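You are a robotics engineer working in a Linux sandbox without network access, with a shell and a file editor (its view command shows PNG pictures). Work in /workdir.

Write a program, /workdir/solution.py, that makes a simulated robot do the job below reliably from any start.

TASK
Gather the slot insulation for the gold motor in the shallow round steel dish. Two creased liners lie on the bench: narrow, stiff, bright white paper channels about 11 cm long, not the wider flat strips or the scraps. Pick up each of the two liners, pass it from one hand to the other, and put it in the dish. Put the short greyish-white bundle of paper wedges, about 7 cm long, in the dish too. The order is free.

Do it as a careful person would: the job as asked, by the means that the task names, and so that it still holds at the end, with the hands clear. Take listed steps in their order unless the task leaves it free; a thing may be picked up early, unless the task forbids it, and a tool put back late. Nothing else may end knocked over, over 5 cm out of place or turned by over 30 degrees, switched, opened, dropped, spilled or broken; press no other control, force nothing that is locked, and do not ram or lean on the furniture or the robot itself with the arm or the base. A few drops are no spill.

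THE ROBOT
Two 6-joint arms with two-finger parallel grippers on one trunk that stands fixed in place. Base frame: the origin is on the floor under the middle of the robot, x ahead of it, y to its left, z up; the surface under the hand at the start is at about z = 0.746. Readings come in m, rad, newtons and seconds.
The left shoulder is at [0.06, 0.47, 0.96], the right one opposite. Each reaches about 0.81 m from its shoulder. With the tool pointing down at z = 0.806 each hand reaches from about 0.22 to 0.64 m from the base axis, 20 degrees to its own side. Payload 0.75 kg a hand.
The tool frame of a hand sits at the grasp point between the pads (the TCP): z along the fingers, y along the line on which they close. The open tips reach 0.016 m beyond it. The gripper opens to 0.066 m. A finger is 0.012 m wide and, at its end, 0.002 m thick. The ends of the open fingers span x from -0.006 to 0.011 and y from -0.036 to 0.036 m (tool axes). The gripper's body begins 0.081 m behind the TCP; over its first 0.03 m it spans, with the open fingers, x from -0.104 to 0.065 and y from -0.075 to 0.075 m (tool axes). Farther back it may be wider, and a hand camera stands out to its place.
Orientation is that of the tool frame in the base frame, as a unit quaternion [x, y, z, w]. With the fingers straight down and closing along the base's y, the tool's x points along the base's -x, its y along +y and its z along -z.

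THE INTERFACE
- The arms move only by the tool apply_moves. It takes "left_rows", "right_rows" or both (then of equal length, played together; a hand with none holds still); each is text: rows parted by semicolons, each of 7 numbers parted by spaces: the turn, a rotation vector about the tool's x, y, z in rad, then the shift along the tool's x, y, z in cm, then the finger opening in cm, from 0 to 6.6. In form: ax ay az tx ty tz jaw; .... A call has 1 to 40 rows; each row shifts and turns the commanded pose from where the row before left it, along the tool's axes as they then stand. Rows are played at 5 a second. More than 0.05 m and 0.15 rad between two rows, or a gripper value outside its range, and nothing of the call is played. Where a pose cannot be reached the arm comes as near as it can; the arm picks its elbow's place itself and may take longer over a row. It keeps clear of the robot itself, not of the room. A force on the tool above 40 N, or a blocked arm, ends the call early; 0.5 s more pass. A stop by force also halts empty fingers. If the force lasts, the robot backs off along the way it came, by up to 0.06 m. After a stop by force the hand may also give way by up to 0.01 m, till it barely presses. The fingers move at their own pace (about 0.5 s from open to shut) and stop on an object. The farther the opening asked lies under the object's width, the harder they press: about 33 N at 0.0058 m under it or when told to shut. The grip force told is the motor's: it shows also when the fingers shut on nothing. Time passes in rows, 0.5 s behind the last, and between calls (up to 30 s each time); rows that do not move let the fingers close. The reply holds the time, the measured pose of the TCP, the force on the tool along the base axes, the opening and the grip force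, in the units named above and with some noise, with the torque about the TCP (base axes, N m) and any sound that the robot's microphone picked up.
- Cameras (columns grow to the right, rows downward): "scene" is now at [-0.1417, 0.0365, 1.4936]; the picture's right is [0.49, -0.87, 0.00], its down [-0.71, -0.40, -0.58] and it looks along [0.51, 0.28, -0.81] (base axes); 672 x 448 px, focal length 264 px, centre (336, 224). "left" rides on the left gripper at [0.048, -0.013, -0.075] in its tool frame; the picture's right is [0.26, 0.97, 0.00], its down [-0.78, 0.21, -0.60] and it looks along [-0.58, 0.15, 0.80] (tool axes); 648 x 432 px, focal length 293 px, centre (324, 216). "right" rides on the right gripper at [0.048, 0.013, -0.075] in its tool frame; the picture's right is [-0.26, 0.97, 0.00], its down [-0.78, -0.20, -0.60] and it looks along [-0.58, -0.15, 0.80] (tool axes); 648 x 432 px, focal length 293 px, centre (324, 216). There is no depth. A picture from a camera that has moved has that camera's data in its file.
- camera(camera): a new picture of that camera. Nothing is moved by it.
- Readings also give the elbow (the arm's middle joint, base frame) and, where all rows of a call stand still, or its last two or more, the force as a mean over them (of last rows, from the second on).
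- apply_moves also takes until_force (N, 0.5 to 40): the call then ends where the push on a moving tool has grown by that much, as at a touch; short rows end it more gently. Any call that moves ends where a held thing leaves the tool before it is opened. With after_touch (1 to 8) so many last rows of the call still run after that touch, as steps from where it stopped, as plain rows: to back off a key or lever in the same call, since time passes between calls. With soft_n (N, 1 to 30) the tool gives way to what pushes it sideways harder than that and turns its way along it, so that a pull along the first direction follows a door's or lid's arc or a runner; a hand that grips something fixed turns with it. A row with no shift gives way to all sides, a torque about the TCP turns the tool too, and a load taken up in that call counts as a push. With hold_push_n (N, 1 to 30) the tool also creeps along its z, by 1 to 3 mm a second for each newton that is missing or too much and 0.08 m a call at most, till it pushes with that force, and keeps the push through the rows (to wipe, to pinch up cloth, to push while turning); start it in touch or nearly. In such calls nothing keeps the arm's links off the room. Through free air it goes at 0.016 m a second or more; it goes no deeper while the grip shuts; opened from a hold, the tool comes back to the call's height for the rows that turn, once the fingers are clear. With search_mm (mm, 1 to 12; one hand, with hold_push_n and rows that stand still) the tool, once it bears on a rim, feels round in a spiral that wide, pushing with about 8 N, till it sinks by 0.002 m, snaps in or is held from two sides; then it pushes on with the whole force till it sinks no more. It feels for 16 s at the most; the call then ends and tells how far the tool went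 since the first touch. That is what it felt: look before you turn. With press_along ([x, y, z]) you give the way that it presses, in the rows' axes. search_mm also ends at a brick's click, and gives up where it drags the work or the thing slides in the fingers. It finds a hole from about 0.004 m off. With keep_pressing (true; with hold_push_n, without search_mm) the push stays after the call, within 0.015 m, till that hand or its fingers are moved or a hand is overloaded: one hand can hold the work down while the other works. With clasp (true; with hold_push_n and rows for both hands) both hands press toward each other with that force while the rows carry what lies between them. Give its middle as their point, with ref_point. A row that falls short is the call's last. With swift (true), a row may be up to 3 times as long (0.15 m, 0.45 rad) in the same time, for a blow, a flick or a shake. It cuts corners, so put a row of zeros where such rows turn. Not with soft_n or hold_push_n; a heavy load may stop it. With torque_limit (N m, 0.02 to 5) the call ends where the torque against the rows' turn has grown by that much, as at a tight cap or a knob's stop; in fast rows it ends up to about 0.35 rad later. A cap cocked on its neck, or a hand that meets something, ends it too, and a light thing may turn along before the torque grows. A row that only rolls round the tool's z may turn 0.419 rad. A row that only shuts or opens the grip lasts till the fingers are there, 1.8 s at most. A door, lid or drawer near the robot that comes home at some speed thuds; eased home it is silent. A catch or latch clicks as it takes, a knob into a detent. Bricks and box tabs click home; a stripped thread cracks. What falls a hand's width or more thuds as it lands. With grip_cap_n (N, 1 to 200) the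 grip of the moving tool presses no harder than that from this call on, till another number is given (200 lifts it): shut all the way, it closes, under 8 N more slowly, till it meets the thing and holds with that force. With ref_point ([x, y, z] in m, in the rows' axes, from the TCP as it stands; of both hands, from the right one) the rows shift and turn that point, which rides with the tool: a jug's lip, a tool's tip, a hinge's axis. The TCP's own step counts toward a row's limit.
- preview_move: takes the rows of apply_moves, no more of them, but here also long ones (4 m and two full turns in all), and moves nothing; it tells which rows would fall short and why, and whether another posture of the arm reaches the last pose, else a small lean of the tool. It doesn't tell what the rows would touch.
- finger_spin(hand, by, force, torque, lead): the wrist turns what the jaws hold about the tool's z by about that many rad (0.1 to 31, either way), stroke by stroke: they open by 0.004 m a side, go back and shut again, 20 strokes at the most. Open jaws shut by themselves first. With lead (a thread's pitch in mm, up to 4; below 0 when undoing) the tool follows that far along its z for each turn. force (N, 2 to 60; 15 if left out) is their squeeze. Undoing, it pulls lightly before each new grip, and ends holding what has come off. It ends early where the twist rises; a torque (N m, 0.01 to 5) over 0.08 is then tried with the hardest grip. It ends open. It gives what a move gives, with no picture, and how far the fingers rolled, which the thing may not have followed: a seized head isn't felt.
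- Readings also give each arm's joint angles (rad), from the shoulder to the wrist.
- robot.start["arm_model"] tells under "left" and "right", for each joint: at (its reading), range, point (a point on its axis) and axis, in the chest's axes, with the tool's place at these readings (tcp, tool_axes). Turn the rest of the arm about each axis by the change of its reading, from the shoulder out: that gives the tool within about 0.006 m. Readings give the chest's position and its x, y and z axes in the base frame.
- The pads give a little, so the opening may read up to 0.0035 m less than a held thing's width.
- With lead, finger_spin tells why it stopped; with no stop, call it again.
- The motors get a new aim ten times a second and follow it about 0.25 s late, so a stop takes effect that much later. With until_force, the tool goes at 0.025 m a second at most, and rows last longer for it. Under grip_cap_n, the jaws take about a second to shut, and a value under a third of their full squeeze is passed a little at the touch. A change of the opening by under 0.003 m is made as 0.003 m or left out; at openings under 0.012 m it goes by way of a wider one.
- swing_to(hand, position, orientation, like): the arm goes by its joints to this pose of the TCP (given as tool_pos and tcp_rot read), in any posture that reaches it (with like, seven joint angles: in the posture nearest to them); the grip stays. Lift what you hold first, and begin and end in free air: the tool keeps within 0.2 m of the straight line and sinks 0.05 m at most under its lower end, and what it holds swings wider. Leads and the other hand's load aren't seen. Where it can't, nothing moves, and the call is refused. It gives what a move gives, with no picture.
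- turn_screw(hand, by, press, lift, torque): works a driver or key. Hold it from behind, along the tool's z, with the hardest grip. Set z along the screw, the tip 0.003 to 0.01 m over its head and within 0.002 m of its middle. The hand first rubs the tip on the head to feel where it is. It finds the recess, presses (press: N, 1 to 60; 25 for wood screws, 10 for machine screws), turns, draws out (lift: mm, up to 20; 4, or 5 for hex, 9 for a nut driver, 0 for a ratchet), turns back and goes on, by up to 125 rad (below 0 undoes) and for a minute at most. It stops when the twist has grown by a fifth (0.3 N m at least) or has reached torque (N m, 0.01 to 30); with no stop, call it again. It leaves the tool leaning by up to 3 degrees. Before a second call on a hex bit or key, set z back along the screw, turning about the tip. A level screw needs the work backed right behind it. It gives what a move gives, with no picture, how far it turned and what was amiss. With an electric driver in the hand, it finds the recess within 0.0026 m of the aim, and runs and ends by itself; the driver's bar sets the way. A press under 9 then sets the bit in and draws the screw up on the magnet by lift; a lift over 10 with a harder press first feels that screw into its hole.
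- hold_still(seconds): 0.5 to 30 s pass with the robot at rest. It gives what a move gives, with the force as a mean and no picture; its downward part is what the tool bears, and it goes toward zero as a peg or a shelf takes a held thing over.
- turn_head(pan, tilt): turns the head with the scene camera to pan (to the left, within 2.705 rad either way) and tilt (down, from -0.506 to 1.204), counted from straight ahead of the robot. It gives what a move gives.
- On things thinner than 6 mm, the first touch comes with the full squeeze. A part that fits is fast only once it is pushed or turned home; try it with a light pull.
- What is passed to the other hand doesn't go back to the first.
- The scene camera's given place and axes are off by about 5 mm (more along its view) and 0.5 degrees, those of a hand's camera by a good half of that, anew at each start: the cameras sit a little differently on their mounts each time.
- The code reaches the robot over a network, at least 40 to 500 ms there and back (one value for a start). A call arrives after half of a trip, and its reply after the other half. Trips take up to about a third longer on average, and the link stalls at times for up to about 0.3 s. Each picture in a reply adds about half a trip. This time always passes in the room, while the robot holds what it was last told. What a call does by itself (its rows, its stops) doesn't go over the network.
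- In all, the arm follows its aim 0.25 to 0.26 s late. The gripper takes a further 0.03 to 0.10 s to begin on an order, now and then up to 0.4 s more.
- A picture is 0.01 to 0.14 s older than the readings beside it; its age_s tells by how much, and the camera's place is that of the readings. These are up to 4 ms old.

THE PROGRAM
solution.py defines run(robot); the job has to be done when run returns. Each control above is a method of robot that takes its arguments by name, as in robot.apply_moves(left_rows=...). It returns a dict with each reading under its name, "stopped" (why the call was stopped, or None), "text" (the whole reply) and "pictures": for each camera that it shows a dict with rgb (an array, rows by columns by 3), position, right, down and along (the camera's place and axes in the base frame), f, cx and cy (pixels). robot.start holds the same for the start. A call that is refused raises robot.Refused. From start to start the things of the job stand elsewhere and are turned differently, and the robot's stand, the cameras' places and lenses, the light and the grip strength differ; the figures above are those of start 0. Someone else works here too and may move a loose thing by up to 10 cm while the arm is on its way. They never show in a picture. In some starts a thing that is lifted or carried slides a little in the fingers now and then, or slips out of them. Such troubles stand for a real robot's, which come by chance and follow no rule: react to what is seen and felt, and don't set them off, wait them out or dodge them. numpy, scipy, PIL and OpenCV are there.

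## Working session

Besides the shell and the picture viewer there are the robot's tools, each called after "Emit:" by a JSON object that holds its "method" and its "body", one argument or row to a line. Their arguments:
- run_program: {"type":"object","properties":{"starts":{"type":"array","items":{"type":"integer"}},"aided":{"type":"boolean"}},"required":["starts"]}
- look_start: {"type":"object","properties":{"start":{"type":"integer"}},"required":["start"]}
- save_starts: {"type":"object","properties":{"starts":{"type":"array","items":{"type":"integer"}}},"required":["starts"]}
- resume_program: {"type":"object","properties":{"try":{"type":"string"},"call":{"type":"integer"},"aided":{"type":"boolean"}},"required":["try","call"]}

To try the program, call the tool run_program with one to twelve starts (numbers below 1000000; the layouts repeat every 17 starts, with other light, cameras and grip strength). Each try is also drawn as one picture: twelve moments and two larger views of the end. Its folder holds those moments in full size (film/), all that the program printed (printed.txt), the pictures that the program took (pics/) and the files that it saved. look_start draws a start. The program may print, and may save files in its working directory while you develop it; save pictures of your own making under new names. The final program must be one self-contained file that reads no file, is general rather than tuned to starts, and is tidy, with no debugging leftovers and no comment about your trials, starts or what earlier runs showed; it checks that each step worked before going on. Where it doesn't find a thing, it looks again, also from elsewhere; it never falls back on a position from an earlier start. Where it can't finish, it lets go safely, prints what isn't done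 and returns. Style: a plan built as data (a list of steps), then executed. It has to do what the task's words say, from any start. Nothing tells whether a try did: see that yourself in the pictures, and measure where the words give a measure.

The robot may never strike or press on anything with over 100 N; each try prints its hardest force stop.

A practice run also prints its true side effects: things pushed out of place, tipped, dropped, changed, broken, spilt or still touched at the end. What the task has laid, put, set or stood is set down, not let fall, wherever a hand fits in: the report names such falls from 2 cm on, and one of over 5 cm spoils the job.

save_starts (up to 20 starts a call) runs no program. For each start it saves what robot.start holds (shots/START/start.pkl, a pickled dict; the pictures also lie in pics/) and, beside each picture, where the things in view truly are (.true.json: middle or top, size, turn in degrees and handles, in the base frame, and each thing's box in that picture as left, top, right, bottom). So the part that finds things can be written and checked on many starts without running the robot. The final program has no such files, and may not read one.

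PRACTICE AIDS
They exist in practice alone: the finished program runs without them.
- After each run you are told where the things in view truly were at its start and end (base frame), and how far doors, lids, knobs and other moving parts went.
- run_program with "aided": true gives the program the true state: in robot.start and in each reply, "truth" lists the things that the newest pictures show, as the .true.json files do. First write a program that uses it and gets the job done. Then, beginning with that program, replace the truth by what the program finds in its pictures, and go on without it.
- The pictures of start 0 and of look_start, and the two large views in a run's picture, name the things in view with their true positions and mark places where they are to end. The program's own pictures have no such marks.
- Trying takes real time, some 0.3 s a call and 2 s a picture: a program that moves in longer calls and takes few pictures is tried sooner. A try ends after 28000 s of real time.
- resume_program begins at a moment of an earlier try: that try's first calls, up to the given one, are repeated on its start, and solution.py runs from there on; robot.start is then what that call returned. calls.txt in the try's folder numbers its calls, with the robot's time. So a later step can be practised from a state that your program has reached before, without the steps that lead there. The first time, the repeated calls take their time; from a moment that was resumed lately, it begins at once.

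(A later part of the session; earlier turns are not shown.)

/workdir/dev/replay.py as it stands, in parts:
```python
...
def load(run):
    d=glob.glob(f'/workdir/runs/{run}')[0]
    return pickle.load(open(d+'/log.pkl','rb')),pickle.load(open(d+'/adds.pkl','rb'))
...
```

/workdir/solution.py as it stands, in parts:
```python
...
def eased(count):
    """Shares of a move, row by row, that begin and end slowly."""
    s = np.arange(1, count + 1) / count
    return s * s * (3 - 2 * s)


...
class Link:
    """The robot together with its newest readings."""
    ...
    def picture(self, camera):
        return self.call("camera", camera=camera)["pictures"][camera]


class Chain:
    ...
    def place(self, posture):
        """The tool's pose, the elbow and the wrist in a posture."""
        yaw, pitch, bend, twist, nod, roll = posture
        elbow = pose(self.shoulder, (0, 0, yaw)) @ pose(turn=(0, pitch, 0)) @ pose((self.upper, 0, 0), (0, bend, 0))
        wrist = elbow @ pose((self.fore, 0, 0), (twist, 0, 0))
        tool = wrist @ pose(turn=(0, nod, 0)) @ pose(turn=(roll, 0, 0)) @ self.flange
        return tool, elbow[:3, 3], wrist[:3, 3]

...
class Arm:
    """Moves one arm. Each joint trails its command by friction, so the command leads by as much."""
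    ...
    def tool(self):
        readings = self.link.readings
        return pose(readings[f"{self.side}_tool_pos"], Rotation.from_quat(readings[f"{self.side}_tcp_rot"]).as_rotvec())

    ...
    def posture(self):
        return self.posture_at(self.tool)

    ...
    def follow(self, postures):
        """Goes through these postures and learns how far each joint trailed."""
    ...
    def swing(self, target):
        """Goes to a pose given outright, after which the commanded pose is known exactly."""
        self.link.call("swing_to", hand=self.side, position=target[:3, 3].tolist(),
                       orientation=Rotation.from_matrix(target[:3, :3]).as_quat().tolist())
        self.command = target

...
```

Emit:
{"method": "run_program", "body": {
  "starts": [412149,338136,63872,203978,147082,870471,325265,368515,579132,51426,420106,186634]
}}

```text
start 412149: the program ran to its end; ended at 311 s after 134 calls; force stops 0; side effects: none; picture: runs/041_start412149/film.png
truly, at the start (base frame, m): creased slot liner middle [0.387, 0.096, 0.746], turned -20.0 degrees; steel parts dish middle [0.531, -0.024, 0.763], turned -94.0 degrees; creased slot liner middle [0.292, -0.048, 0.746], turned -61.0 degrees; short wedge bundle middle [0.415, -0.241, 0.749], turned 83.0 degrees; open varnish can middle [0.547, -0.364, 0.827], turned 103.0 degrees; paper scrap middle [0.585, -0.175, 0.743], turned 83.0 degrees; red wire offcut middle [0.629, -0.233, 0.744], turned 83.0 degrees; paper offcut middle [0.608, -0.15, 0.743], its own corners [[0.595, -0.142, 0.743], [0.595, -0.158, 0.743], [0.621, -0.157, 0.743], [0.62, -0.141, 0.743]], 100% lying open; white wire offcut middle [0.508, -0.481, 0.744], turned 83.0 degrees; flat steel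 bar middle [0.569, -0.471, 0.748], turned 137.0 degrees
truly, at the end (base frame, m): creased slot liner middle [0.539, -0.033, 0.759], turned 132.0 degrees; steel parts dish middle [0.531, -0.024, 0.763], turned -94.0 degrees; creased slot liner middle [0.523, -0.014, 0.759], turned 130.0 degrees; short wedge bundle middle [0.533, -0.035, 0.771], turned 118.0 degrees; open varnish can middle [0.547, -0.364, 0.827], turned 103.0 degrees; flat liner blank middle [0.389, -0.605, 0.743], its own corners [[0.415, -0.553, 0.743], [0.381, -0.547, 0.743], [0.364, -0.658, 0.743], [0.398, -0.663, 0.743]], 100% lying open; white wire offcut middle [0.508, -0.481, 0.744], turned 83.0 degrees; wooden tamping stick middle [0.501, -0.616, 0.749], turned 68.0 degrees; flat steel bar middle [0.569, -0.471, 0.748], turned 137.0 degrees; flat liner blank middle [0.374, -0.739, 0.743], its own corners [[0.394, -0.685, 0.743], [0.36, -0.682, 0.743], [0.353, -0.794, 0.743], [0.387, -0.796, 0.743]], 100% lying open
Both liners and the wedge bundle are in the dish.

start 338136: the program ran to its end; ended at 311 s after 135 calls; force stops 0; side effects: none; picture: runs/041_start338136/film.png
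truly, at the start (base frame, m): creased slot liner middle [0.345, 0.023, 0.745], turned 68.0 degrees; steel parts dish middle [0.53, -0.017, 0.762], turned -19.0 degrees; creased slot liner middle [0.351, -0.045, 0.745], turned 90.0 degrees; short wedge bundle middle [0.518, -0.273, 0.748], turned 87.0 degrees; paper scrap middle [0.655, 0.277, 0.743], turned 87.0 degrees
truly, at the end (base frame, m): creased slot liner middle [0.541, -0.029, 0.758], turned 132.0 degrees; steel parts dish middle [0.53, -0.017, 0.762], turned -19.0 degrees; creased slot liner middle [0.529, -0.016, 0.764], turned 42.0 degrees; short wedge bundle middle [0.52, -0.021, 0.773], turned 127.0 degrees; flat liner blank middle [0.515, -0.638, 0.742], its own corners [[0.537, -0.584, 0.741], [0.503, -0.581, 0.741], [0.494, -0.692, 0.741], [0.527, -0.695, 0.742]], 100% lying open; open varnish can middle [0.657, -0.387, 0.826], turned 107.0 degrees
Both liners and the wedge bundle are in the dish.

start 63872: the program ran to its end; ended at 593 s after 271 calls; force stops 5, the hardest at 40 N; side effects: none; picture: runs/041_start63872/film.png
truly, at the start (base frame, m): creased slot liner middle [0.677, -0.461, 0.762], turned 168.0 degrees; steel parts dish middle [0.696, -0.673, 0.779], turned -55.0 degrees; creased slot liner middle [0.527, -0.604, 0.762], turned -127.0 degrees; short wedge bundle middle [0.456, -0.772, 0.765], turned 44.0 degrees
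truly, at the end (base frame, m): creased slot liner middle [0.696, -0.686, 0.775], turned 81.0 degrees; steel parts dish middle [0.696, -0.673, 0.779], turned -55.0 degrees; creased slot liner middle [0.7, -0.661, 0.775], turned -100.0 degrees; short wedge bundle middle [0.697, -0.663, 0.787], turned 26.0 degrees; open varnish can middle [0.479, -0.951, 0.843], turned 64.0 degrees
Setback in draw_nearer: the liner is not where the right hand looked for it
Setback in lay_on_ledge: stopped in row 4 (right hand): the force on the tool passed its limit at 40 N (the readings are from after the stop); the commanded pose is now the measured one
Setback in lay_on_ledge: stopped in row 5 (right hand): the force on the tool passed its limit at 40 N (the readings are from after the stop); the commanded pose is now the measured one
Setback in survey: stopped in row 3 (right hand): the force on the tool passed its limit at 40 N (the readings are from after the stop); the commanded pose is now the measured one
Setback in lay_on_bench: stopped in row 3 (right hand): the force on the tool passed its limit at 40 N (the readings are from after the stop); the commanded pose is now the measured one
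Setback in lay_on_ledge: stopped in row 4 (right hand): the force on the tool passed its limit at 40 N (the readings are from after the stop); the commanded pose is now the measured one
Both liners and the wedge bundle are in the dish.

start 203978: the program ran to its end; ended at 272 s after 134 calls; force stops 0; side effects: none; picture: runs/041_start203978/film.png
truly, at the start (base frame, m): creased slot liner middle [0.3, 0.048, 0.75], turned 12.0 degrees; steel parts dish middle [0.51, -0.028, 0.767], turned 91.0 degrees; creased slot liner middle [0.279, -0.102, 0.75], turned 163.0 degrees; short wedge bundle middle [0.486, -0.178, 0.753], turned 91.0 degrees; open varnish can middle [0.633, -0.283, 0.831], turned 111.0 degrees; white wire offcut middle [0.61, -0.404, 0.748], turned 91.0 degrees; flat steel bar middle [0.669, -0.386, 0.752], turned 145.0 degrees; flat liner blank middle [0.508, -0.543, 0.747], its own corners [[0.526, -0.487, 0.746], [0.492, -0.486, 0.746], [0.49, -0.598, 0.746], [0.524, -0.599, 0.747]], 100% lying open; red wire offcut middle [0.698, -0.142, 0.748], turned 91.0 degrees; wooden tamping stick middle [0.62, -0.538, 0.753], turned 75.0 degrees; paper scrap middle [0.647, -0.091, 0.747], turned 91.0 degrees; paper offcut middle [0.666, -0.063, 0.747], its own corners [[0.652, -0.057, 0.746], [0.654, -0.072, 0.746], [0.679, -0.069, 0.746], [0.677, -0.053, 0.746]], 100% lying open; cotton tape bobbin middle [0.791, -0.398, 0.782], turned 50.0 degrees
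truly, at the end (base frame, m): creased slot liner middle [0.523, -0.042, 0.763], turned 132.0 degrees; steel parts dish middle [0.51, -0.028, 0.767], turned 91.0 degrees; creased slot liner middle [0.504, -0.018, 0.763], turned -49.0 degrees; short wedge bundle middle [0.506, -0.032, 0.771], turned 131.0 degrees; flat liner blank middle [0.508, -0.543, 0.747], its own corners [[0.526, -0.487, 0.746], [0.492, -0.486, 0.746], [0.49, -0.598, 0.746], [0.524, -0.599, 0.747]], 100% lying open; flat liner blank middle [0.51, -0.678, 0.747], its own corners [[0.523, -0.621, 0.746], [0.489, -0.623, 0.746], [0.496, -0.735, 0.746], [0.53, -0.732, 0.746]], 100% lying open; wooden tamping stick middle [0.62, -0.538, 0.753], turned 75.0 degrees; white wire offcut middle [0.61, -0.404, 0.748], turned 91.0 degrees; open varnish can middle [0.633, -0.283, 0.831], turned 111.0 degrees
Both liners and the wedge bundle are in the dish.

start 147082: the program ran to its end; ended at 277 s after 136 calls; force stops 0; side effects: none; picture: runs/041_start147082/film.png
truly, at the start (base frame, m): creased slot liner middle [0.391, 0.185, 0.753], turned -120.0 degrees; steel parts dish middle [0.499, 0.003, 0.77], turned -26.0 degrees; creased slot liner middle [0.355, -0.057, 0.753], turned -160.0 degrees; short wedge bundle middle [0.47, -0.162, 0.756], turned 94.0 degrees; open varnish can middle [0.623, -0.257, 0.834], turned 114.0 degrees; paper scrap middle [0.624, -0.065, 0.75], turned 94.0 degrees; paper offcut middle [0.641, -0.035, 0.749], its own corners [[0.627, -0.03, 0.749], [0.631, -0.046, 0.749], [0.656, -0.04, 0.749], [0.652, -0.025, 0.749]], 100% lying open; red wire offcut middle [0.679, -0.113, 0.751], turned 94.0 degrees; white wire offcut middle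 [0.607, -0.38, 0.751], turned 94.0 degrees; flat steel bar middle [0.665, -0.358, 0.754], turned 148.0 degrees
truly, at the end (base frame, m): creased slot liner middle [0.499, 0.004, 0.772], turned -40.0 degrees; steel parts dish middle [0.499, 0.003, 0.77], turned -26.0 degrees; creased slot liner middle [0.508, 0.009, 0.766], turned 50.0 degrees; short wedge bundle middle [0.494, 0.0, 0.782], turned 139.0 degrees; flat liner blank middle [0.515, -0.524, 0.75], its own corners [[0.529, -0.468, 0.749], [0.496, -0.469, 0.749], [0.5, -0.581, 0.749], [0.534, -0.58, 0.749]], 100% lying open; flat liner blank middle [0.525, -0.659, 0.75], its own corners [[0.535, -0.601, 0.749], [0.501, -0.606, 0.749], [0.515, -0.717, 0.749], [0.549, -0.712, 0.749]], 100% lying open; wooden tamping stick middle [0.626, -0.513, 0.756], turned 79.0 degrees; white wire offcut middle [0.607, -0.38, 0.751], turned 94.0 degrees; open varnish can middle [0.623, -0.257, 0.834], turned 114.0 degrees
Both liners and the wedge bundle are in the dish.

start 870471: the program ran to its end; ended at 429 s after 191 calls; force stops 0; side effects: none; picture: runs/041_start870471/film.png
truly, at the start (base frame, m): creased slot liner middle [0.357, 0.262, 0.744], turned -147.0 degrees; steel parts dish middle [0.52, 0.125, 0.761], turned -10.0 degrees; creased slot liner middle [0.352, 0.055, 0.744], turned -82.0 degrees; short wedge bundle middle [0.42, -0.115, 0.747], turned 89.0 degrees; paper scrap middle [0.512, 0.247, 0.741], turned 89.0 degrees; paper scrap middle [0.539, 0.44, 0.741], turned 89.0 degrees; open varnish can middle [0.563, -0.225, 0.825], turned 109.0 degrees; paper scrap middle [0.583, -0.033, 0.741], turned 89.0 degrees; paper offcut middle [0.603, -0.005,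 0.74], its own corners [[0.589, 0.001, 0.74], [0.591, -0.015, 0.74], [0.617, -0.012, 0.74], [0.615, 0.004, 0.74]], 100% lying open; paper scrap middle [0.738, 0.531, 0.741], turned 89.0 degrees; crumpled paper scrap middle [0.768, 0.156, 0.742], turned 109.0 degrees
truly, at the end (base frame, m): creased slot liner middle [0.515, 0.123, 0.764], turned -42.0 degrees; steel parts dish middle [0.521, 0.124, 0.761], turned -12.0 degrees; creased slot liner middle [0.527, 0.131, 0.757], turned -113.0 degrees; short wedge bundle middle [0.517, 0.124, 0.775], turned -121.0 degrees; flat liner blank middle [0.429, -0.48, 0.741], its own corners [[0.449, -0.425, 0.74], [0.415, -0.423, 0.74], [0.409, -0.535, 0.74], [0.443, -0.537, 0.74]], 100% lying open; flat liner blank middle [0.426, -0.615, 0.741], its own corners [[0.442, -0.558, 0.74], [0.408, -0.559, 0.74], [0.411, -0.671, 0.74], [0.445, -0.67, 0.74]], 100% lying open; wooden tamping stick middle [0.541, -0.479, 0.747], turned 73.0 degrees; white wire offcut middle [0.535, -0.345, 0.742], turned 89.0 degrees; open varnish can middle [0.563, -0.225, 0.825], turned 109.0 degrees; flux tin lid middle [0.656, -0.59, 0.795], turned -111.0 degrees
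Both liners and the wedge bundle are in the dish.

start 325265: the program ran to its end; ended at 329 s after 173 calls; force stops 0; side effects: none; picture: runs/041_start325265/film.png
truly, at the start (base frame, m): creased slot liner middle [0.34, 0.175, 0.756], turned -5.0 degrees; steel parts dish middle [0.572, 0.054, 0.773], turned 161.0 degrees; creased slot liner middle [0.337, 0.004, 0.756], turned 77.0 degrees; short wedge bundle middle [0.531, -0.12, 0.759], turned 91.0 degrees; open varnish can middle [0.678, -0.224, 0.837], turned 111.0 degrees
truly, at the end (base frame, m): creased slot liner middle [0.57, 0.047, 0.769], turned -120.0 degrees; steel parts dish middle [0.572, 0.054, 0.773], turned 161.0 degrees; creased slot liner middle [0.578, 0.065, 0.769], turned 60.0 degrees; short wedge bundle middle [0.571, 0.026, 0.778], turned 150.0 degrees; flat liner blank middle [0.557, -0.485, 0.752], its own corners [[0.574, -0.429, 0.752], [0.54, -0.429, 0.752], [0.539, -0.541, 0.752], [0.573, -0.541, 0.752]], 100% lying open; flat liner blank middle [0.56, -0.62, 0.752], its own corners [[0.573, -0.563, 0.752], [0.539, -0.565, 0.752], [0.547, -0.677, 0.752], [0.581, -0.674, 0.752]], 100% lying open
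Both liners and the wedge bundle are in the dish.

start 368515: the program ran to its end; ended at 370 s after 174 calls; force stops 0; side effects: none; picture: runs/041_start368515/film.png
truly, at the start (base frame, m): creased slot liner middle [0.35, 0.123, 0.759], turned 68.0 degrees; steel parts dish middle [0.535, 0.083, 0.776], turned -19.0 degrees; creased slot liner middle [0.357, 0.055, 0.759], turned 90.0 degrees; short wedge bundle middle [0.524, -0.173, 0.762], turned 87.0 degrees; open varnish can middle [0.663, -0.288, 0.84], turned 107.0 degrees
truly, at the end (base frame, m): creased slot liner middle [0.537, 0.083, 0.779], turned 141.0 degrees; steel parts dish middle [0.535, 0.083, 0.776], turned -19.0 degrees; creased slot liner middle [0.545, 0.098, 0.772], turned 58.0 degrees; short wedge bundle middle [0.528, 0.084, 0.788], turned -128.0 degrees; flat liner blank middle [0.521, -0.538, 0.756], its own corners [[0.543, -0.484, 0.755], [0.509, -0.481, 0.755], [0.499, -0.593, 0.755], [0.533, -0.596, 0.755]], 100% lying open; flat liner blank middle [0.514, -0.673, 0.756], its own corners [[0.531, -0.617, 0.755], [0.497, -0.617, 0.755], [0.496, -0.729, 0.755], [0.53, -0.729, 0.755]], 100% lying open; wooden tamping stick middle [0.633, -0.542, 0.762], turned 71.0 degrees; white wire offcut middle [0.631, -0.407, 0.756], turned 87.0 degrees
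Both liners and the wedge bundle are in the dish.

start 579132: the program ran to its end; ended at 290 s after 146 calls; force stops 0; side effects: none; picture: runs/041_start579132/film.png
truly, at the start (base frame, m): creased slot liner middle [0.402, 0.172, 0.745], turned -133.0 degrees; steel parts dish middle [0.571, -0.04, 0.762], turned 60.0 degrees; creased slot liner middle [0.391, -0.024, 0.745], turned -110.0 degrees; short wedge bundle middle [0.423, -0.22, 0.748], turned 84.0 degrees; open varnish can middle [0.555, -0.343, 0.827], turned 104.0 degrees; paper scrap middle [0.593, -0.154, 0.742], turned 84.0 degrees; paper offcut middle [0.615, -0.128, 0.742], its own corners [[0.602, -0.12, 0.742], [0.602, -0.136, 0.742], [0.628, -0.136, 0.742], [0.627, -0.12, 0.742]], 100% lying open; red wire offcut middle [0.637, -0.211, 0.743], turned 84.0 degrees
truly, at the end (base frame, m): creased slot liner middle [0.58, -0.049, 0.758], turned -59.0 degrees; steel parts dish middle [0.571, -0.04, 0.762], turned 60.0 degrees; creased slot liner middle [0.567, -0.031, 0.758], turned -61.0 degrees; short wedge bundle middle [0.559, -0.037, 0.77], turned 149.0 degrees; flat liner blank middle [0.399, -0.585, 0.742], its own corners [[0.424, -0.532, 0.742], [0.391, -0.527, 0.742], [0.374, -0.638, 0.742], [0.408, -0.643, 0.742]], 100% lying open; open varnish can middle [0.555, -0.343, 0.827], turned 104.0 degrees; white wire offcut middle [0.517, -0.46, 0.743], turned 84.0 degrees; wooden tamping stick middle [0.511, -0.595, 0.748], turned 68.0 degrees; flat steel bar middle [0.578, -0.449, 0.747], turned 137.0 degrees; flat liner blank middle [0.384, -0.719, 0.742], its own corners [[0.405, -0.664, 0.742], [0.371, -0.662, 0.742], [0.364, -0.774, 0.742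], [0.398, -0.776, 0.742]], 100% lying open
Both liners and the wedge bundle are in the dish.

start 51426: the program ran to its end; ended at 327 s after 135 calls; force stops 0; side effects: none; picture: runs/041_start51426/film.png
truly, at the start (base frame, m): creased slot liner middle [0.387, 0.096, 0.749], turned -20.0 degrees; steel parts dish middle [0.531, -0.024, 0.766], turned -94.0 degrees; creased slot liner middle [0.292, -0.048, 0.749], turned -61.0 degrees; short wedge bundle middle [0.415, -0.241, 0.752], turned 83.0 degrees; open varnish can middle [0.547, -0.364, 0.83], turned 103.0 degrees; paper scrap middle [0.585, -0.175, 0.746], turned 83.0 degrees; red wire offcut middle [0.629, -0.233, 0.747], turned 83.0 degrees; paper offcut middle [0.608, -0.15, 0.745], its own corners [[0.595, -0.142, 0.745], [0.595, -0.158, 0.745], [0.621, -0.157, 0.745], [0.62, -0.141, 0.745]], 100% lying open; white wire offcut middle [0.508, -0.481, 0.746], turned 83.0 degrees; flat steel bar middle [0.569, -0.471, 0.75], turned 137.0 degrees; paper scrap middle [0.541, 0.111, 0.746], turned 83.0 degrees
truly, at the end (base frame, m): creased slot liner middle [0.54, -0.032, 0.762], turned 132.0 degrees; steel parts dish middle [0.531, -0.024, 0.766], turned -94.0 degrees; creased slot liner middle [0.525, -0.013, 0.762], turned 130.0 degrees; short wedge bundle middle [0.52, -0.034, 0.773], turned 130.0 degrees; open varnish can middle [0.547, -0.364, 0.83], turned 103.0 degrees; flat liner blank middle [0.389, -0.605, 0.746], its own corners [[0.415, -0.553, 0.745], [0.381, -0.547, 0.745], [0.364, -0.658, 0.745], [0.398, -0.663, 0.745]], 100% lying open; white wire offcut middle [0.508, -0.481, 0.746], turned 83.0 degrees; wooden tamping stick middle [0.501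, -0.616, 0.752], turned 68.0 degrees; flat steel bar middle [0.569, -0.471, 0.75], turned 137.0 degrees; flat liner blank middle [0.374, -0.739, 0.746], its own corners [[0.394, -0.685, 0.745], [0.36, -0.682, 0.745], [0.353, -0.794, 0.745], [0.387, -0.796, 0.745]], 100% lying open
Both liners and the wedge bundle are in the dish.

start 420106: the program ran to its end; ended at 482 s after 221 calls; force stops 0; side effects: none; picture: runs/041_start420106/film.png
truly, at the start (base frame, m): creased slot liner middle [0.401, 0.725, 0.763], turned -7.0 degrees; steel parts dish middle [0.594, 0.788, 0.78], turned 147.0 degrees; creased slot liner middle [0.604, 0.493, 0.763], turned 108.0 degrees; short wedge bundle middle [0.686, 0.554, 0.766], turned 135.0 degrees
truly, at the end (base frame, m): creased slot liner middle [0.601, 0.775, 0.776], turned -71.0 degrees; steel parts dish middle [0.594, 0.788, 0.78], turned 147.0 degrees; creased slot liner middle [0.593, 0.799, 0.776], turned 109.0 degrees; short wedge bundle middle [0.584, 0.782, 0.787], turned 117.0 degrees
Both liners and the wedge bundle are in the dish.

start 186634: the program ran to its end; ended at 297 s after 137 calls; force stops 0; side effects: none; picture: runs/041_start186634/film.png
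truly, at the start (base frame, m): creased slot liner middle [0.23, 0.147, 0.745], turned -111.0 degrees; steel parts dish middle [0.458, -0.02, 0.763], turned -106.0 degrees; creased slot liner middle [0.28, 0.053, 0.745], turned 88.0 degrees; short wedge bundle middle [0.401, -0.136, 0.749], turned 86.0 degrees; open varnish can middle [0.538, -0.253, 0.827], turned 106.0 degrees; paper scrap middle [0.568, -0.063, 0.742], turned 86.0 degrees; paper offcut middle [0.589, -0.036, 0.742], its own corners [[0.576, -0.029, 0.742], [0.577, -0.045, 0.742], [0.602, -0.043, 0.742], [0.601, -0.027, 0.742]], 100% lying open; red wire offcut middle [0.615, -0.118, 0.743], turned 86.0 degrees; white wire offcut middle [0.505, -0.371, 0.743], turned 86.0 degrees
truly, at the end (base frame, m): creased slot liner middle [0.454, -0.01, 0.759], turned 130.0 degrees; steel parts dish middle [0.459, -0.02, 0.763], turned -106.0 degrees; creased slot liner middle [0.468, -0.025, 0.759], turned -50.0 degrees; short wedge bundle middle [0.458, -0.021, 0.77], turned 140.0 degrees; flat liner blank middle [0.393, -0.501, 0.742], its own corners [[0.415, -0.448, 0.742], [0.382, -0.444, 0.742], [0.37, -0.555, 0.742], [0.404, -0.559, 0.742]], 100% lying open; wooden tamping stick middle [0.505, -0.506, 0.749], turned 71.0 degrees; flat liner blank middle [0.383, -0.636, 0.742], its own corners [[0.401, -0.58, 0.742], [0.367, -0.58, 0.742], [0.365, -0.692, 0.742], [0.399, -0.692, 0.742]], 100% lying open; white wire offcut middle [0.505, -0.371, 0.743], turned 86.0 degrees; open varnish can middle [0.538, -0.253, 0.827], turned 106.0 degrees; flat steel bar middle [0.566, -0.358, 0.747], turned 140.0 degrees; flux tin lid middle [0.614, -0.622, 0.796], turned -114.0 degrees; spiral notebook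 middle [0.663, -0.568, 0.8], turned 158.0 degrees
Both liners and the wedge bundle are in the dish.
```

```bash
cd /workdir && ls runs/040_start400207 runs/040_start400207/film; python3 -c "
from PIL import Image
print(Image.open('runs/040_start400207/film.png').size)"; cat dev/health.py | head -40
```

```text
runs/040_start400207:
calls.txt
film
film.png
pics
printed.txt
solution.py

runs/040_start400207/film:
00_0s.png
01_21s.png
02_39s.png
03_68s.png
04_87s.png
05_111s.png
06_143s.png
07_174s.png
08_214s.png
09_257s.png
10_304s.png
11_329s.png
(1280, 1000)
import glob,re,sys,numpy as np
for f in [f for p in sys.argv[1:] for f in sorted(glob.glob(f'runs/{p}*/notes.txt'))]:
    step='';o=[];W=[]
    for l in open(f):
        m=re.search(r'\d+s (\w+) ?(\w+)? ?(\d)?',l)
        if m:
            step=m[1]
            if m[2]: o.append({'draw_nearer':'N','pick_up':'p','hand_over':'h','put_in_dish':'d','lay_on_bench':'B','lay_on_ledge':'E'}[m[1]]+m[2][0].upper()+m[3])
        m=re.search(r'#(\d+) (\w+) +(ok|NO) ([\d.]+) d \[(.*?)\] r \[(.*?)\] skew \[(.*?)\] sz \[(.*?)\]',l)
        if m:
            d,r,sk,sz=(np.array(x.split(),float) for x in m.groups()[4:])
            if float(m[4])<(.66 if m[2]=='wedge' else .75) or np.linalg.norm(d)>48 or abs(sk).max()>6.5 or abs(sz[1])>19: W.append(f'#{m[1]} {step[:4]} {m[2]} {m[4]} d{np.linalg.norm(d):.0f} sk{abs(sk).max():.0f} sz{sz[1]:.0f}')
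        m=re.search(r'(\d+) (touch|take) \[(.*?)\]',l)
        if m and (abs(np.array(m[3].split(),float))>((4,3.5,4.5) if m[2]=='touch' else 2.5)).any(): W.append(m[0])
        m=re.search(r'(\d+) placed \[(.*?)\] wanted \[(.*?)\]',l)
        if m:
            e=np.array(m[2].split(),float)-np.array(m[3].split(),float)
            if np.hypot(*e[:2])>4 or e[2]<-11: W.append(f'{m[1]} placed {e.round()}')
        m=re.search(r'(\d+) lower .* lag ([\d.]+) Fz ([-\d.]+)',l)
        if m and (float(m[2])>12 or float(m[3])>14): W.append(f'{m[1]} lag{m[2]} F{m[3]}')
        m=re.search(r'survey (\d+)',l)
        if m and m[1]!='0': o.append('s'+m[1])
        if 'SETBACK' in l or 'FAULT' in l: o.append('!');W.append(l.strip()[:110])
    print(f.split('/')[1],' '.join(o),'|','; '.join(W))
```

View /workdir/runs/041_start63872/film.png

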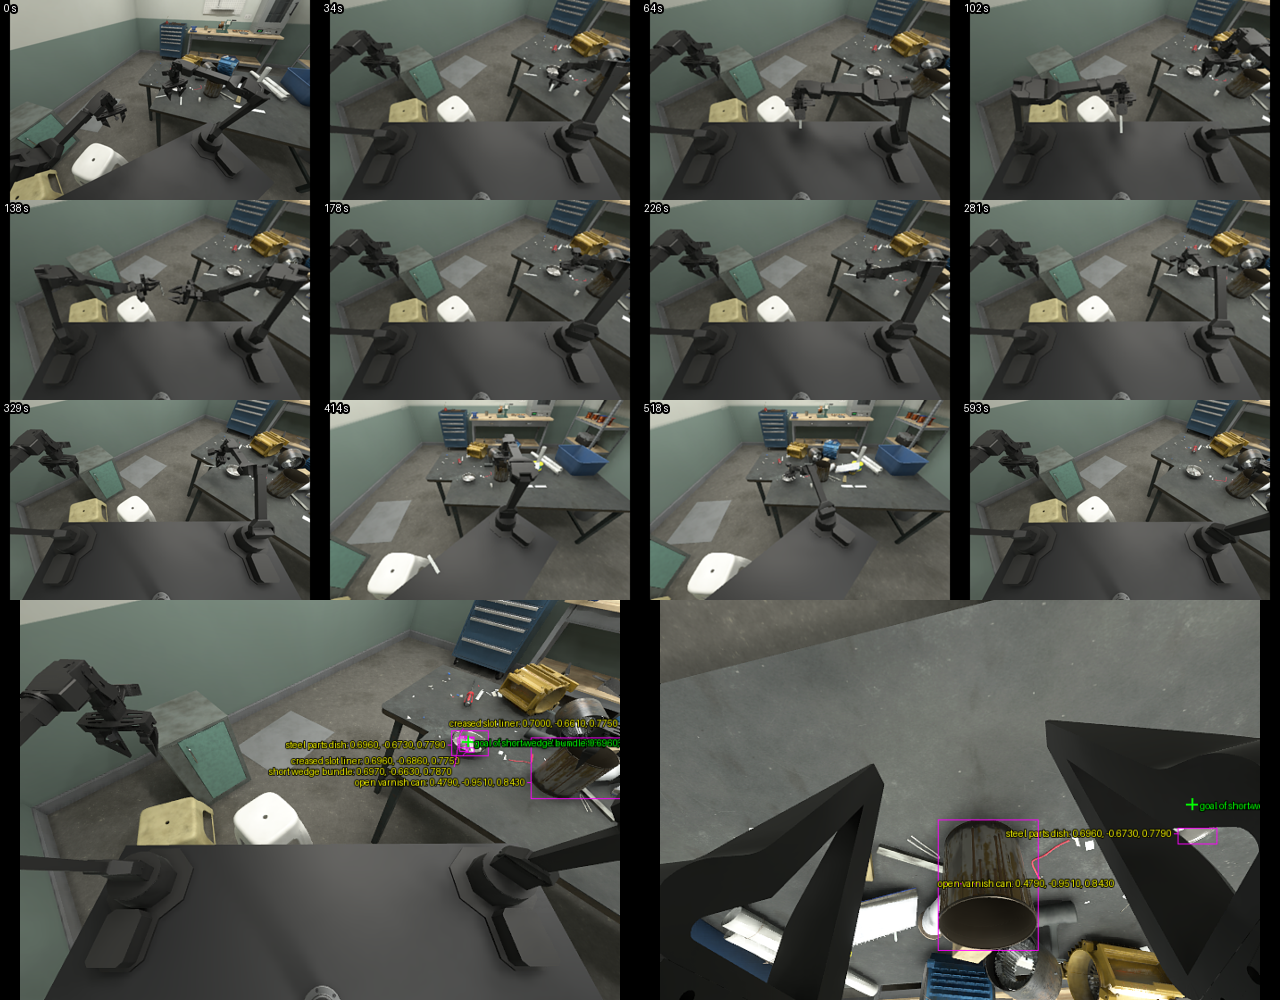

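```bash
cd /workdir && cut -c1-170 runs/041_start63872/calls.txt | head -280 | awk '{print}' | cut -c1-110 | sed -n 1,275p | grep -n "" | sed -n 1,5p; ls runs/041_start63872/pics | grep png | tr '\n' ' '; cat dev/build.sh; cat dev/ov.py | head -30
```

```text
1:1 2.5 s swing_to
2:2 2.9 s camera
3:3 4.7 s swing_to
4:4 5.1 s camera
5:5 7.0 s turn_head
000_left.png 000_right.png 000_scene.png 002_left.png 004_right.png 007_scene.png 010_right.png 012_right.png 016_right.png 022_right.png 029_right.png 030_right.png 033_right.png 035_right.png 053_left.png 055_left.png 059_left.png 064_left.png 071_right.png 074_right.png 077_right.png 089_right.png 090_right.png 093_right.png 095_right.png 121_right.png 123_right.png 126_right.png 133_right.png 144_scene.png 146_right.png 149_right.png 152_right.png 157_right.png 167_scene.png 174_scene.png 175_right.png 182_scene.png 189_scene.png 196_scene.png 197_right.png 201_scene.png 204_right.png 205_right.png 207_right.png 210_right.png 224_left.png 226_left.png 229_left.png 234_left.png 240_right.png 242_right.png 244_right.png 256_right.png 257_right.png 259_right.png 261_right.png 273_right.png 275_right.png 278_right.png 285_right.png 289_right.png 291_right.png 293_right.png 307_scene.png #!/bin/bash
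cd /workdir; cat src/*.py dev/logwrap.py $1 > solution.py; python3 -m py_compile solution.py
import sys,glob,cv2,numpy as np
run=sys.argv[1];cols=int(sys.argv[2]);sc=float(sys.argv[3]);ns=[]
for a in sys.argv[4:]:
    p=list(map(int,a.split('-')));ns+=range(p[0],p[-1]+1)
fs=sorted(glob.glob(f'runs/{run}*/**/ov*.jpg',recursive=True))
if ns: fs=[f for f in fs if int(f[-7:-4]) in ns]
ims=[cv2.resize(cv2.imread(f),(int(648*sc),int(432*sc)),interpolation=cv2.INTER_AREA) for f in fs];ims+=[ims[0]*0]*(-len(ims)%cols)
cv2.imwrite('pics/v.png',np.vstack([np.hstack(ims[i:i+cols]) for i in range(0,len(ims),cols)]))
```

```bash
cd /workdir && sed -n 120,206p runs/041_start63872/calls.txt | tr '\n' ';'; echo; python3 - <<'E'
import json,glob,numpy as np
for f in sorted(glob.glob('runs/041_start63872/pics/*right.json')):
    n=int(f.split('/')[-1][:3])
    if 140<n<210:
        d=json.load(open(f)); print(n,np.round(d['position'],3),np.round(d['along'],2),np.round(d['right'],2))
E
python3 - <<'E'
import cv2,numpy as np
r='/workdir/runs/041_start63872/'
fs=['pics/146_right.png','pics/157_right.png','pics/167_scene.png','pics/174_scene.png','pics/175_right.png','pics/182_scene.png','pics/189_scene.png','pics/196_scene.png','pics/197_right.png']
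ims=[cv2.resize(cv2.imread(r+f),(648,432)) for f in fs]
cv2.imwrite('/workdir/pics/v.png',np.vstack([np.hstack(ims[i:i+3]) for i in range(0,9,3)]))
E
```

```text
120 277.3 s camera;121 280.7 s apply_moves;122 281.0 s camera;123 283.3 s apply_moves;124 284.9 s apply_moves;125 285.3 s camera;126 287.4 s apply_moves;127 288.9 s apply_moves;128 290.4 s apply_moves;129 291.9 s apply_moves;130 292.3 s camera;131 295.2 s apply_moves;132 297.9 s apply_moves;133 299.6 s apply_moves;134 301.4 s hold_still;135 302.7 s apply_moves;136 303.8 s swing_to;137 304.9 s swing_to;138 306.3 s turn_head;139 306.6 s camera;140 310.9 s apply_moves;141 312.8 s hold_still;142 314.1 s apply_moves;143 315.2 s swing_to;144 316.2 s swing_to;145 317.6 s turn_head;146 318.0 s camera;147 320.0 s camera;148 322.2 s apply_moves;149 324.1 s hold_still;150 325.4 s apply_moves;151 326.5 s swing_to;152 327.6 s swing_to;153 328.9 s turn_head;154 329.3 s camera;155 337.4 s apply_moves;156 339.3 s hold_still;157 340.5 s apply_moves;158 341.6 s swing_to;159 342.7 s swing_to;160 344.1 s turn_head;161 344.5 s camera;162 348.8 s apply_moves;163 350.6 s hold_still;164 351.9 s apply_moves;165 353.0 s swing_to;166 354.1 s swing_to;167 355.5 s turn_head;168 355.9 s camera;169 358.0 s camera;170 365.2 s apply_moves;171 366.3 s swing_to;172 368.2 s turn_head;173 368.7 s camera;174 381.6 s apply_moves;175 383.4 s apply_moves;176 383.9 s camera;177 385.3 s camera;178 387.5 s apply_moves;179 387.9 s camera;180 390.2 s apply_moves;181 390.6 s camera;182 392.9 s apply_moves;183 394.4 s apply_moves;184 395.9 s apply_moves;185 397.4 s apply_moves;186 398.9 s apply_moves;187 400.3 s apply_moves;188 401.8 s apply_moves;189 404.8 s apply_moves;190 413.8 s apply_moves;191 415.7 s apply_moves;192 416.8 s swing_to;193 425.5 s apply_moves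;194 425.9 s camera;195 429.2 s apply_moves;196 429.6 s camera;197 431.8 s apply_moves;198 433.4 s apply_moves;199 433.9 s camera;200 436.0 s apply_moves;201 437.5 s apply_moves;202 439.0 s apply_moves;203 439.4 s camera;204 442.1 s apply_moves;205 444.8 s apply_moves;206 453.2 s apply_moves;
146 [ 0.619 -0.568  0.951] [ 0.36  0.51 -0.78] [-0.88  0.46 -0.11]
149 [ 0.628 -0.548  0.897] [ 0.38  0.5  -0.78] [-0.86  0.5  -0.1 ]
152 [ 0.631 -0.543  0.862] [ 0.39  0.49 -0.78] [-0.85  0.51 -0.1 ]
157 [ 0.632 -0.544  0.851] [ 0.39  0.5  -0.77] [-0.86  0.51 -0.1 ]
175 [ 0.631 -0.506  0.96 ] [ 0.32  0.54 -0.78] [-0.91  0.41 -0.09]
197 [ 0.622 -0.499  0.958] [ 0.29  0.54 -0.79] [-0.91  0.41 -0.06]
204 [ 0.252 -0.011  1.03 ] [-0.57  0.17 -0.8 ] [-0.26 -0.97 -0.02]
205 [ 0.252 -0.011  1.03 ] [-0.57  0.17 -0.8 ] [-0.26 -0.97 -0.02]
207 [ 0.251 -0.015  0.994] [-0.58  0.18 -0.8 ] [-0.3  -0.96 -0.01]
```

View /workdir/pics/v.png

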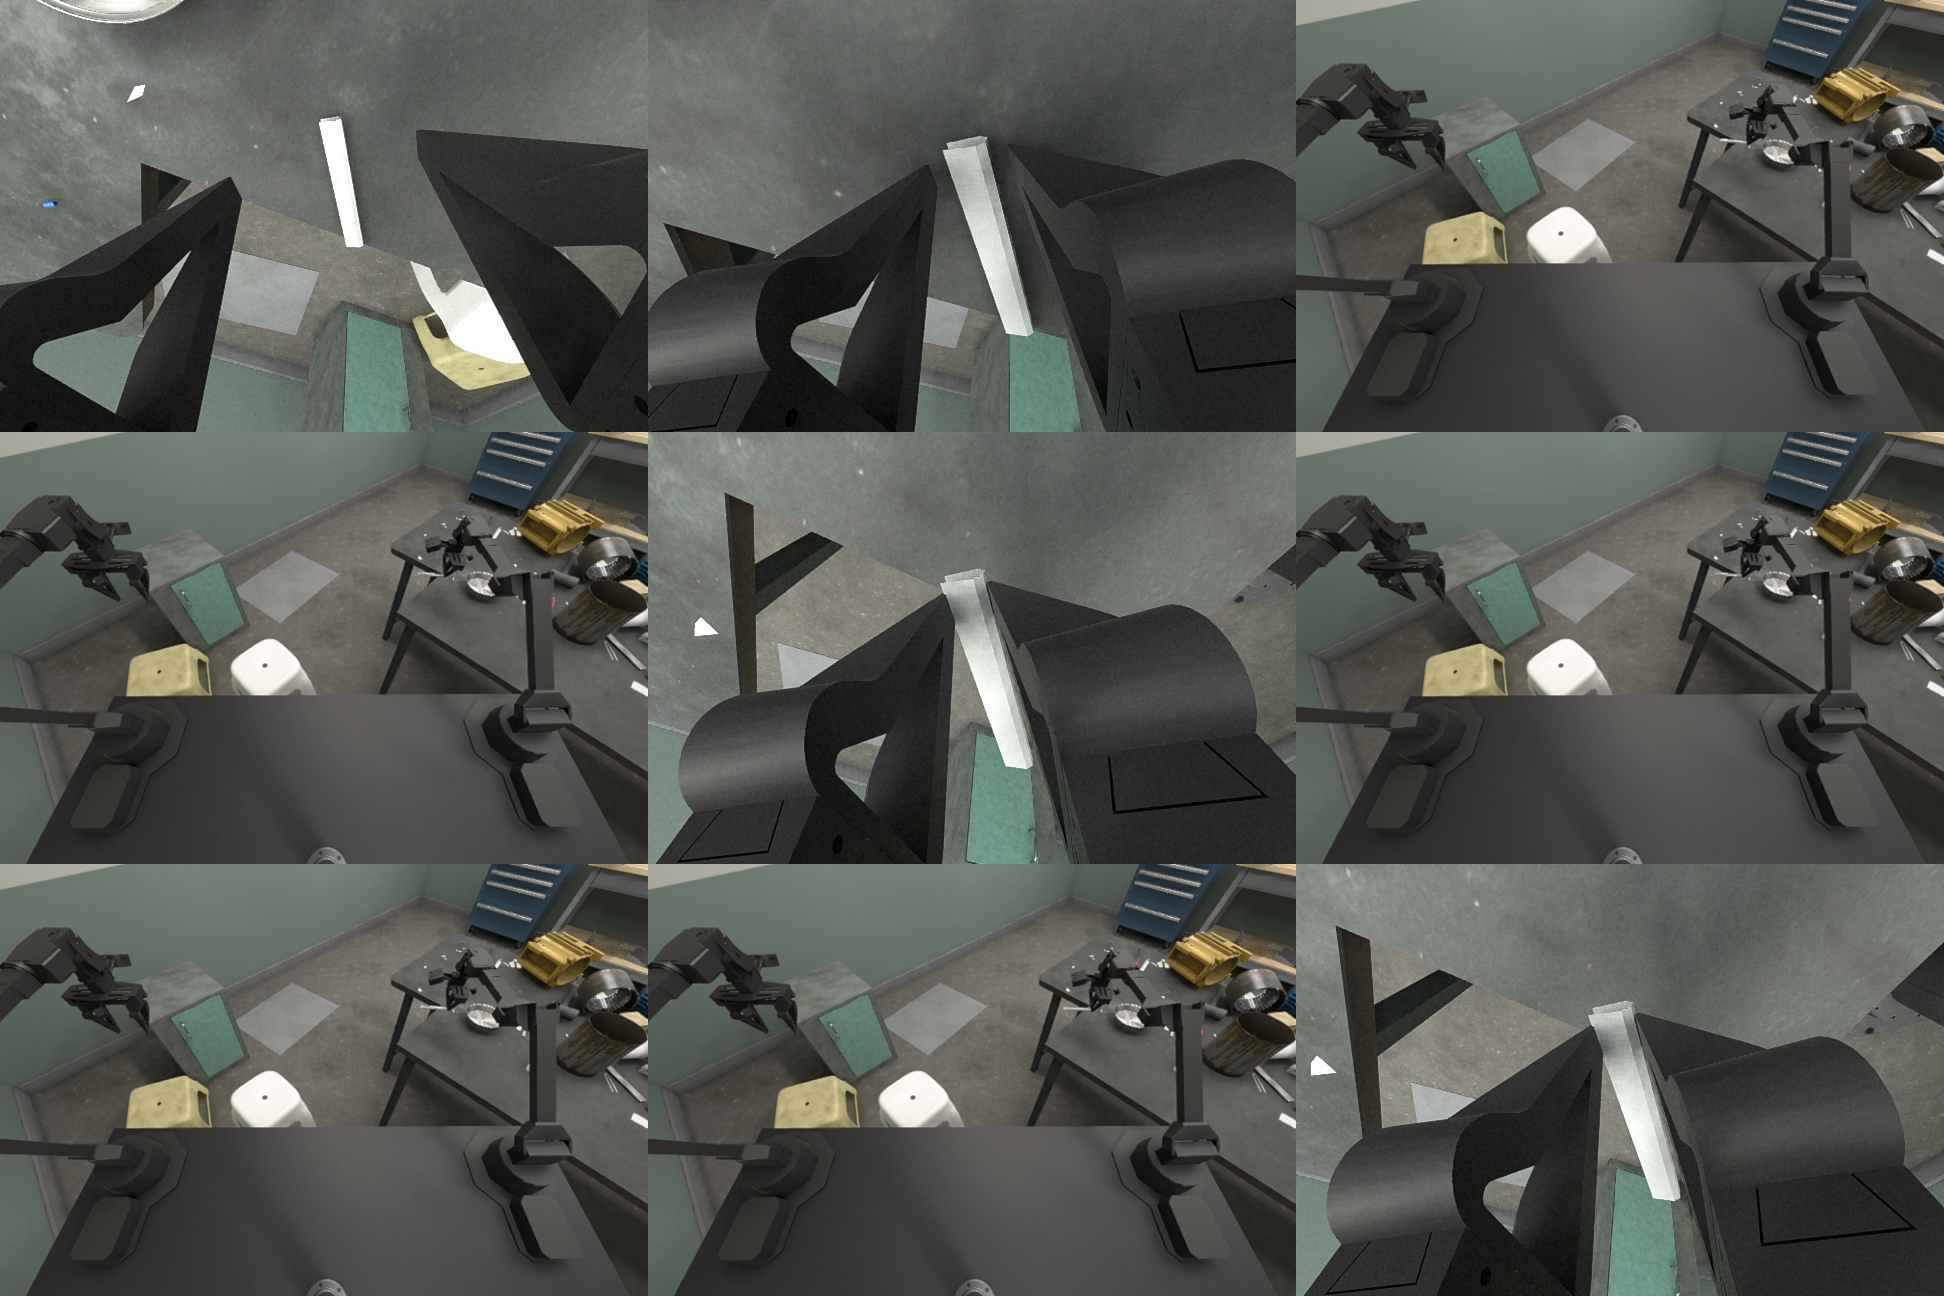

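```bash
cd /workdir && cat > dev/probe_stretch.py <<'E'

def run(robot):
    np.set_printoptions(precision=3, suppress=True, linewidth=200)
    link = Link(robot)
    robot.start.setdefault("pictures", {})
    print([k for k in robot.start])
    robot.start["pictures"]["right"] = link.picture("right")
    arm = Arm(link, "right"); arm.opening = 0.0
    def show(t):
        print(t, "posture", arm.posture, "F", link.readings["right_ft_force"], round(norm(link.readings["right_ft_force"]),1), "z", round(arm.tool[2,3],3))
    show("start")
    arm.swing(arm.tool); show("swung")
    def go(d, rows, t):
        b = arm.posture
        try:
            arm.follow([b + s*np.array(d) for s in eased(rows)]); show(t)
        except Setback as e:
            show(t+" STOP "+str(e)[:20])
    go((0,-0.1,0,0,0,0),5,"shoulder up")
    for k in range(3):
        go((0,-0.1,0.2,0,0,0),(4,8,20)[k],f"retract {k}")
        b=arm.posture
        go((0,0.1,-0.2,0,0,0),10,"extend") if b[2]>0.42 else None
E
cat src/*.py dev/probe_stretch.py | grep -v '#DEV' > solution.py
```

```text
(no output)
```

Emit:
{"method": "resume_program", "body": {
  "try": "041_start63872",
  "call": 132
}}

```text
start 63872: the program ran to its end; ended at 310 s after 7 calls; force stops 4, the hardest at 40 N; side effects: liner is still touched; picture: runs/042_start63872/film.png
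truly, at the start (base frame, m): creased slot liner middle [0.677, -0.461, 0.762], turned 168.0 degrees; steel parts dish middle [0.696, -0.673, 0.779], turned -55.0 degrees; creased slot liner middle [0.527, -0.604, 0.762], turned -127.0 degrees; short wedge bundle middle [0.456, -0.772, 0.765], turned 44.0 degrees
truly, at the end (base frame, m): creased slot liner middle [0.688, -0.46, 0.902], turned 167.0 degrees; steel parts dish middle [0.696, -0.673, 0.779], turned -55.0 degrees; creased slot liner middle [0.7, -0.663, 0.775], turned -100.0 degrees; short wedge bundle middle [0.456, -0.772, 0.765], turned 44.0 degrees; paper scrap middle [0.776, -0.581, 0.76], turned 44.0 degrees; blue sleeve offcut middle [0.929, -0.542, 0.76], turned 44.0 degrees; paper scrap middle [0.931, -0.464, 0.76], turned 44.0 degrees
['stopped', 'text', 'time_s', 'left_tool_pos', 'left_tcp_rot', 'left_ft_force', 'left_ft_torque', 'left_grip_width', 'left_grip_force', 'left_joint angles', 'left_elbow', 'right_tool_pos', 'right_tcp_rot', 'right_ft_force', 'right_ft_torque', 'right_grip_width', 'right_grip_force', 'right_joint angles', 'right_elbow', "right joints allow a turn about the tool's z of", 'chest position', 'chest axes', 'head pan, tilt', 'pictures', 'arm_model']
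start posture [-0.05  -0.394  0.375 -0.007  1.464 -1.348] F [-5.1, 0.3, -9.7] 11.0 z 0.885
swung posture [-0.05  -0.386  0.367 -0.007  1.471 -1.348] F [8.6, -0.9, 6.3] 10.7 z 0.882
shoulder up STOP stopped in row 4 (ri posture [-0.05  -0.428  0.38  -0.006  1.468 -1.346] F [-38.0, 2.5, -5.6] 38.5 z 0.904
retract 0 STOP stopped in row 3 (ri posture [-0.05  -0.471  0.46  -0.006  1.452 -1.348] F [-33.6, 1.5, -3.7] 33.8 z 0.904
extend posture [-0.05  -0.326  0.166 -0.007  1.487 -1.347] F [-28.1, 2.4, -3.9] 28.5 z 0.912
retract 1 STOP stopped in row 8 (ri posture [-0.05  -0.413  0.342 -0.004  1.45  -1.347] F [-5.3, 0.8, -0.2] 5.4 z 0.908
retract 2 STOP stopped in row 4 (ri posture [-0.051 -0.432  0.355 -0.002  1.445 -1.348] F [-23.5, 1.4, -3.5] 23.8 z 0.916
```

```bash
cd /workdir && cat > dev/probe_stretch.py <<'E'

def run(robot):
    np.set_printoptions(precision=3, suppress=True, linewidth=200)
    link = Link(robot)
    robot.start["pictures"]["right"] = link.picture("right")
    arm = Arm(link, "right"); arm.opening = 0.0
    print(arm.chain.upper, arm.chain.fore, arm.chain.flange[0,3])
    def show(t):
        print(t, "q", arm.posture[1:3], "F", link.readings["right_ft_force"], round(norm(link.readings["right_ft_force"]),1), "T", link.readings["right_ft_torque"][1], "z", round(arm.tool[2,3],3))
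    def go(d, rows, t):
        b = arm.posture
        try:
            arm.follow([b + s*np.array(d) for s in eased(rows)]); show(t)
        except Setback as e:
            show(t+" STOP")
    show("start")
    b=arm.posture
    try:
        arm.swing(arm.chain.place(b+(0,-0.35,0.55,0,-0.2,0))[0]); print(link.readings["stopped"])
    except Setback as e: print(e)
    show("swung in")
    for k in range(6):
        go((0,0.04,-0.08,0,0.04,0),4,"out")
    for k in range(6):
        go((0,-0.04,0.08,0,-0.04,0),4,"in")
E
cat src/*.py dev/probe_stretch.py | grep -v '#DEV' > solution.py
python3 - <<'E'
import cv2,numpy as np
r='/workdir/runs/041_start63872/'
fs=['pics/121_right.png','pics/123_right.png','pics/126_right.png','pics/133_right.png']
ims=[cv2.resize(cv2.imread(r+f),(648,432)) for f in fs]
cv2.imwrite('/workdir/pics/v.png',np.vstack([np.hstack(ims[i:i+2]) for i in range(0,4,2)]))
E
```

```text
(no output)
```

Emit:
{"method": "resume_program", "body": {
  "try": "041_start63872",
  "call": 132
}}

```text
start 63872: the program ran to its end; ended at 322 s after 14 calls; force stops 2, the hardest at 40 N; side effects: liner is still touched; picture: runs/043_start63872/film.png
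truly, at the start (base frame, m): creased slot liner middle [0.677, -0.461, 0.762], turned 168.0 degrees; steel parts dish middle [0.696, -0.673, 0.779], turned -55.0 degrees; creased slot liner middle [0.527, -0.604, 0.762], turned -127.0 degrees; short wedge bundle middle [0.456, -0.772, 0.765], turned 44.0 degrees
truly, at the end (base frame, m): creased slot liner middle [0.621, -0.457, 0.873], turned 167.0 degrees; steel parts dish middle [0.696, -0.673, 0.779], turned -55.0 degrees; creased slot liner middle [0.7, -0.663, 0.775], turned -100.0 degrees; short wedge bundle middle [0.456, -0.772, 0.765], turned 44.0 degrees; paper scrap middle [0.776, -0.581, 0.76], turned 44.0 degrees; blue sleeve offcut middle [0.929, -0.542, 0.76], turned 44.0 degrees; paper scrap middle [0.931, -0.464, 0.76], turned 44.0 degrees; red wire offcut middle [0.626, -0.902, 0.76], turned 44.0 degrees
0.305840039890136 0.3000206326238248 0.19980845827942317
start q [-0.394  0.375] F [-5.1, 0.3, -9.7] 11.0 T -0.42 z 0.885
None
swung in q [-0.689  0.915] F [29.9, -1.9, -0.7] 30.0 T 0.38 z 0.888
out q [-0.643  0.842] F [-28.7, 1.8, -2.7] 28.9 T -0.44 z 0.884
out q [-0.595  0.756] F [-31.0, 1.3, -3.7] 31.2 T -0.4 z 0.884
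out q [-0.555  0.676] F [-32.5, 1.5, -4.1] 32.8 T -0.38 z 0.886
out q [-0.522  0.611] F [-33.9, 2.7, -4.5] 34.3 T -0.42 z 0.887
out q [-0.483  0.533] F [-35.6, 1.2, -4.3] 35.9 T -0.43 z 0.888
out q [-0.445  0.457] F [-38.0, 2.1, -3.3] 38.2 T -0.43 z 0.889
in STOP q [-0.459  0.5  ] F [-33.2, 1.6, -4.1] 33.5 T -0.42 z 0.884
in STOP q [-0.478  0.519] F [-32.1, 1.5, -4.4] 32.4 T -0.38 z 0.889
in q [-0.514  0.583] F [38.3, -1.5, 1.3] 38.4 T 0.44 z 0.89
in q [-0.556  0.66 ] F [35.8, -0.5, 0.7] 35.8 T 0.39 z 0.89
in q [-0.596  0.738] F [34.7, -1.6, 0.4] 34.7 T 0.42 z 0.89
in q [-0.639  0.825] F [32.0, -1.9, 0.1] 32.1 T 0.39 z 0.888
```

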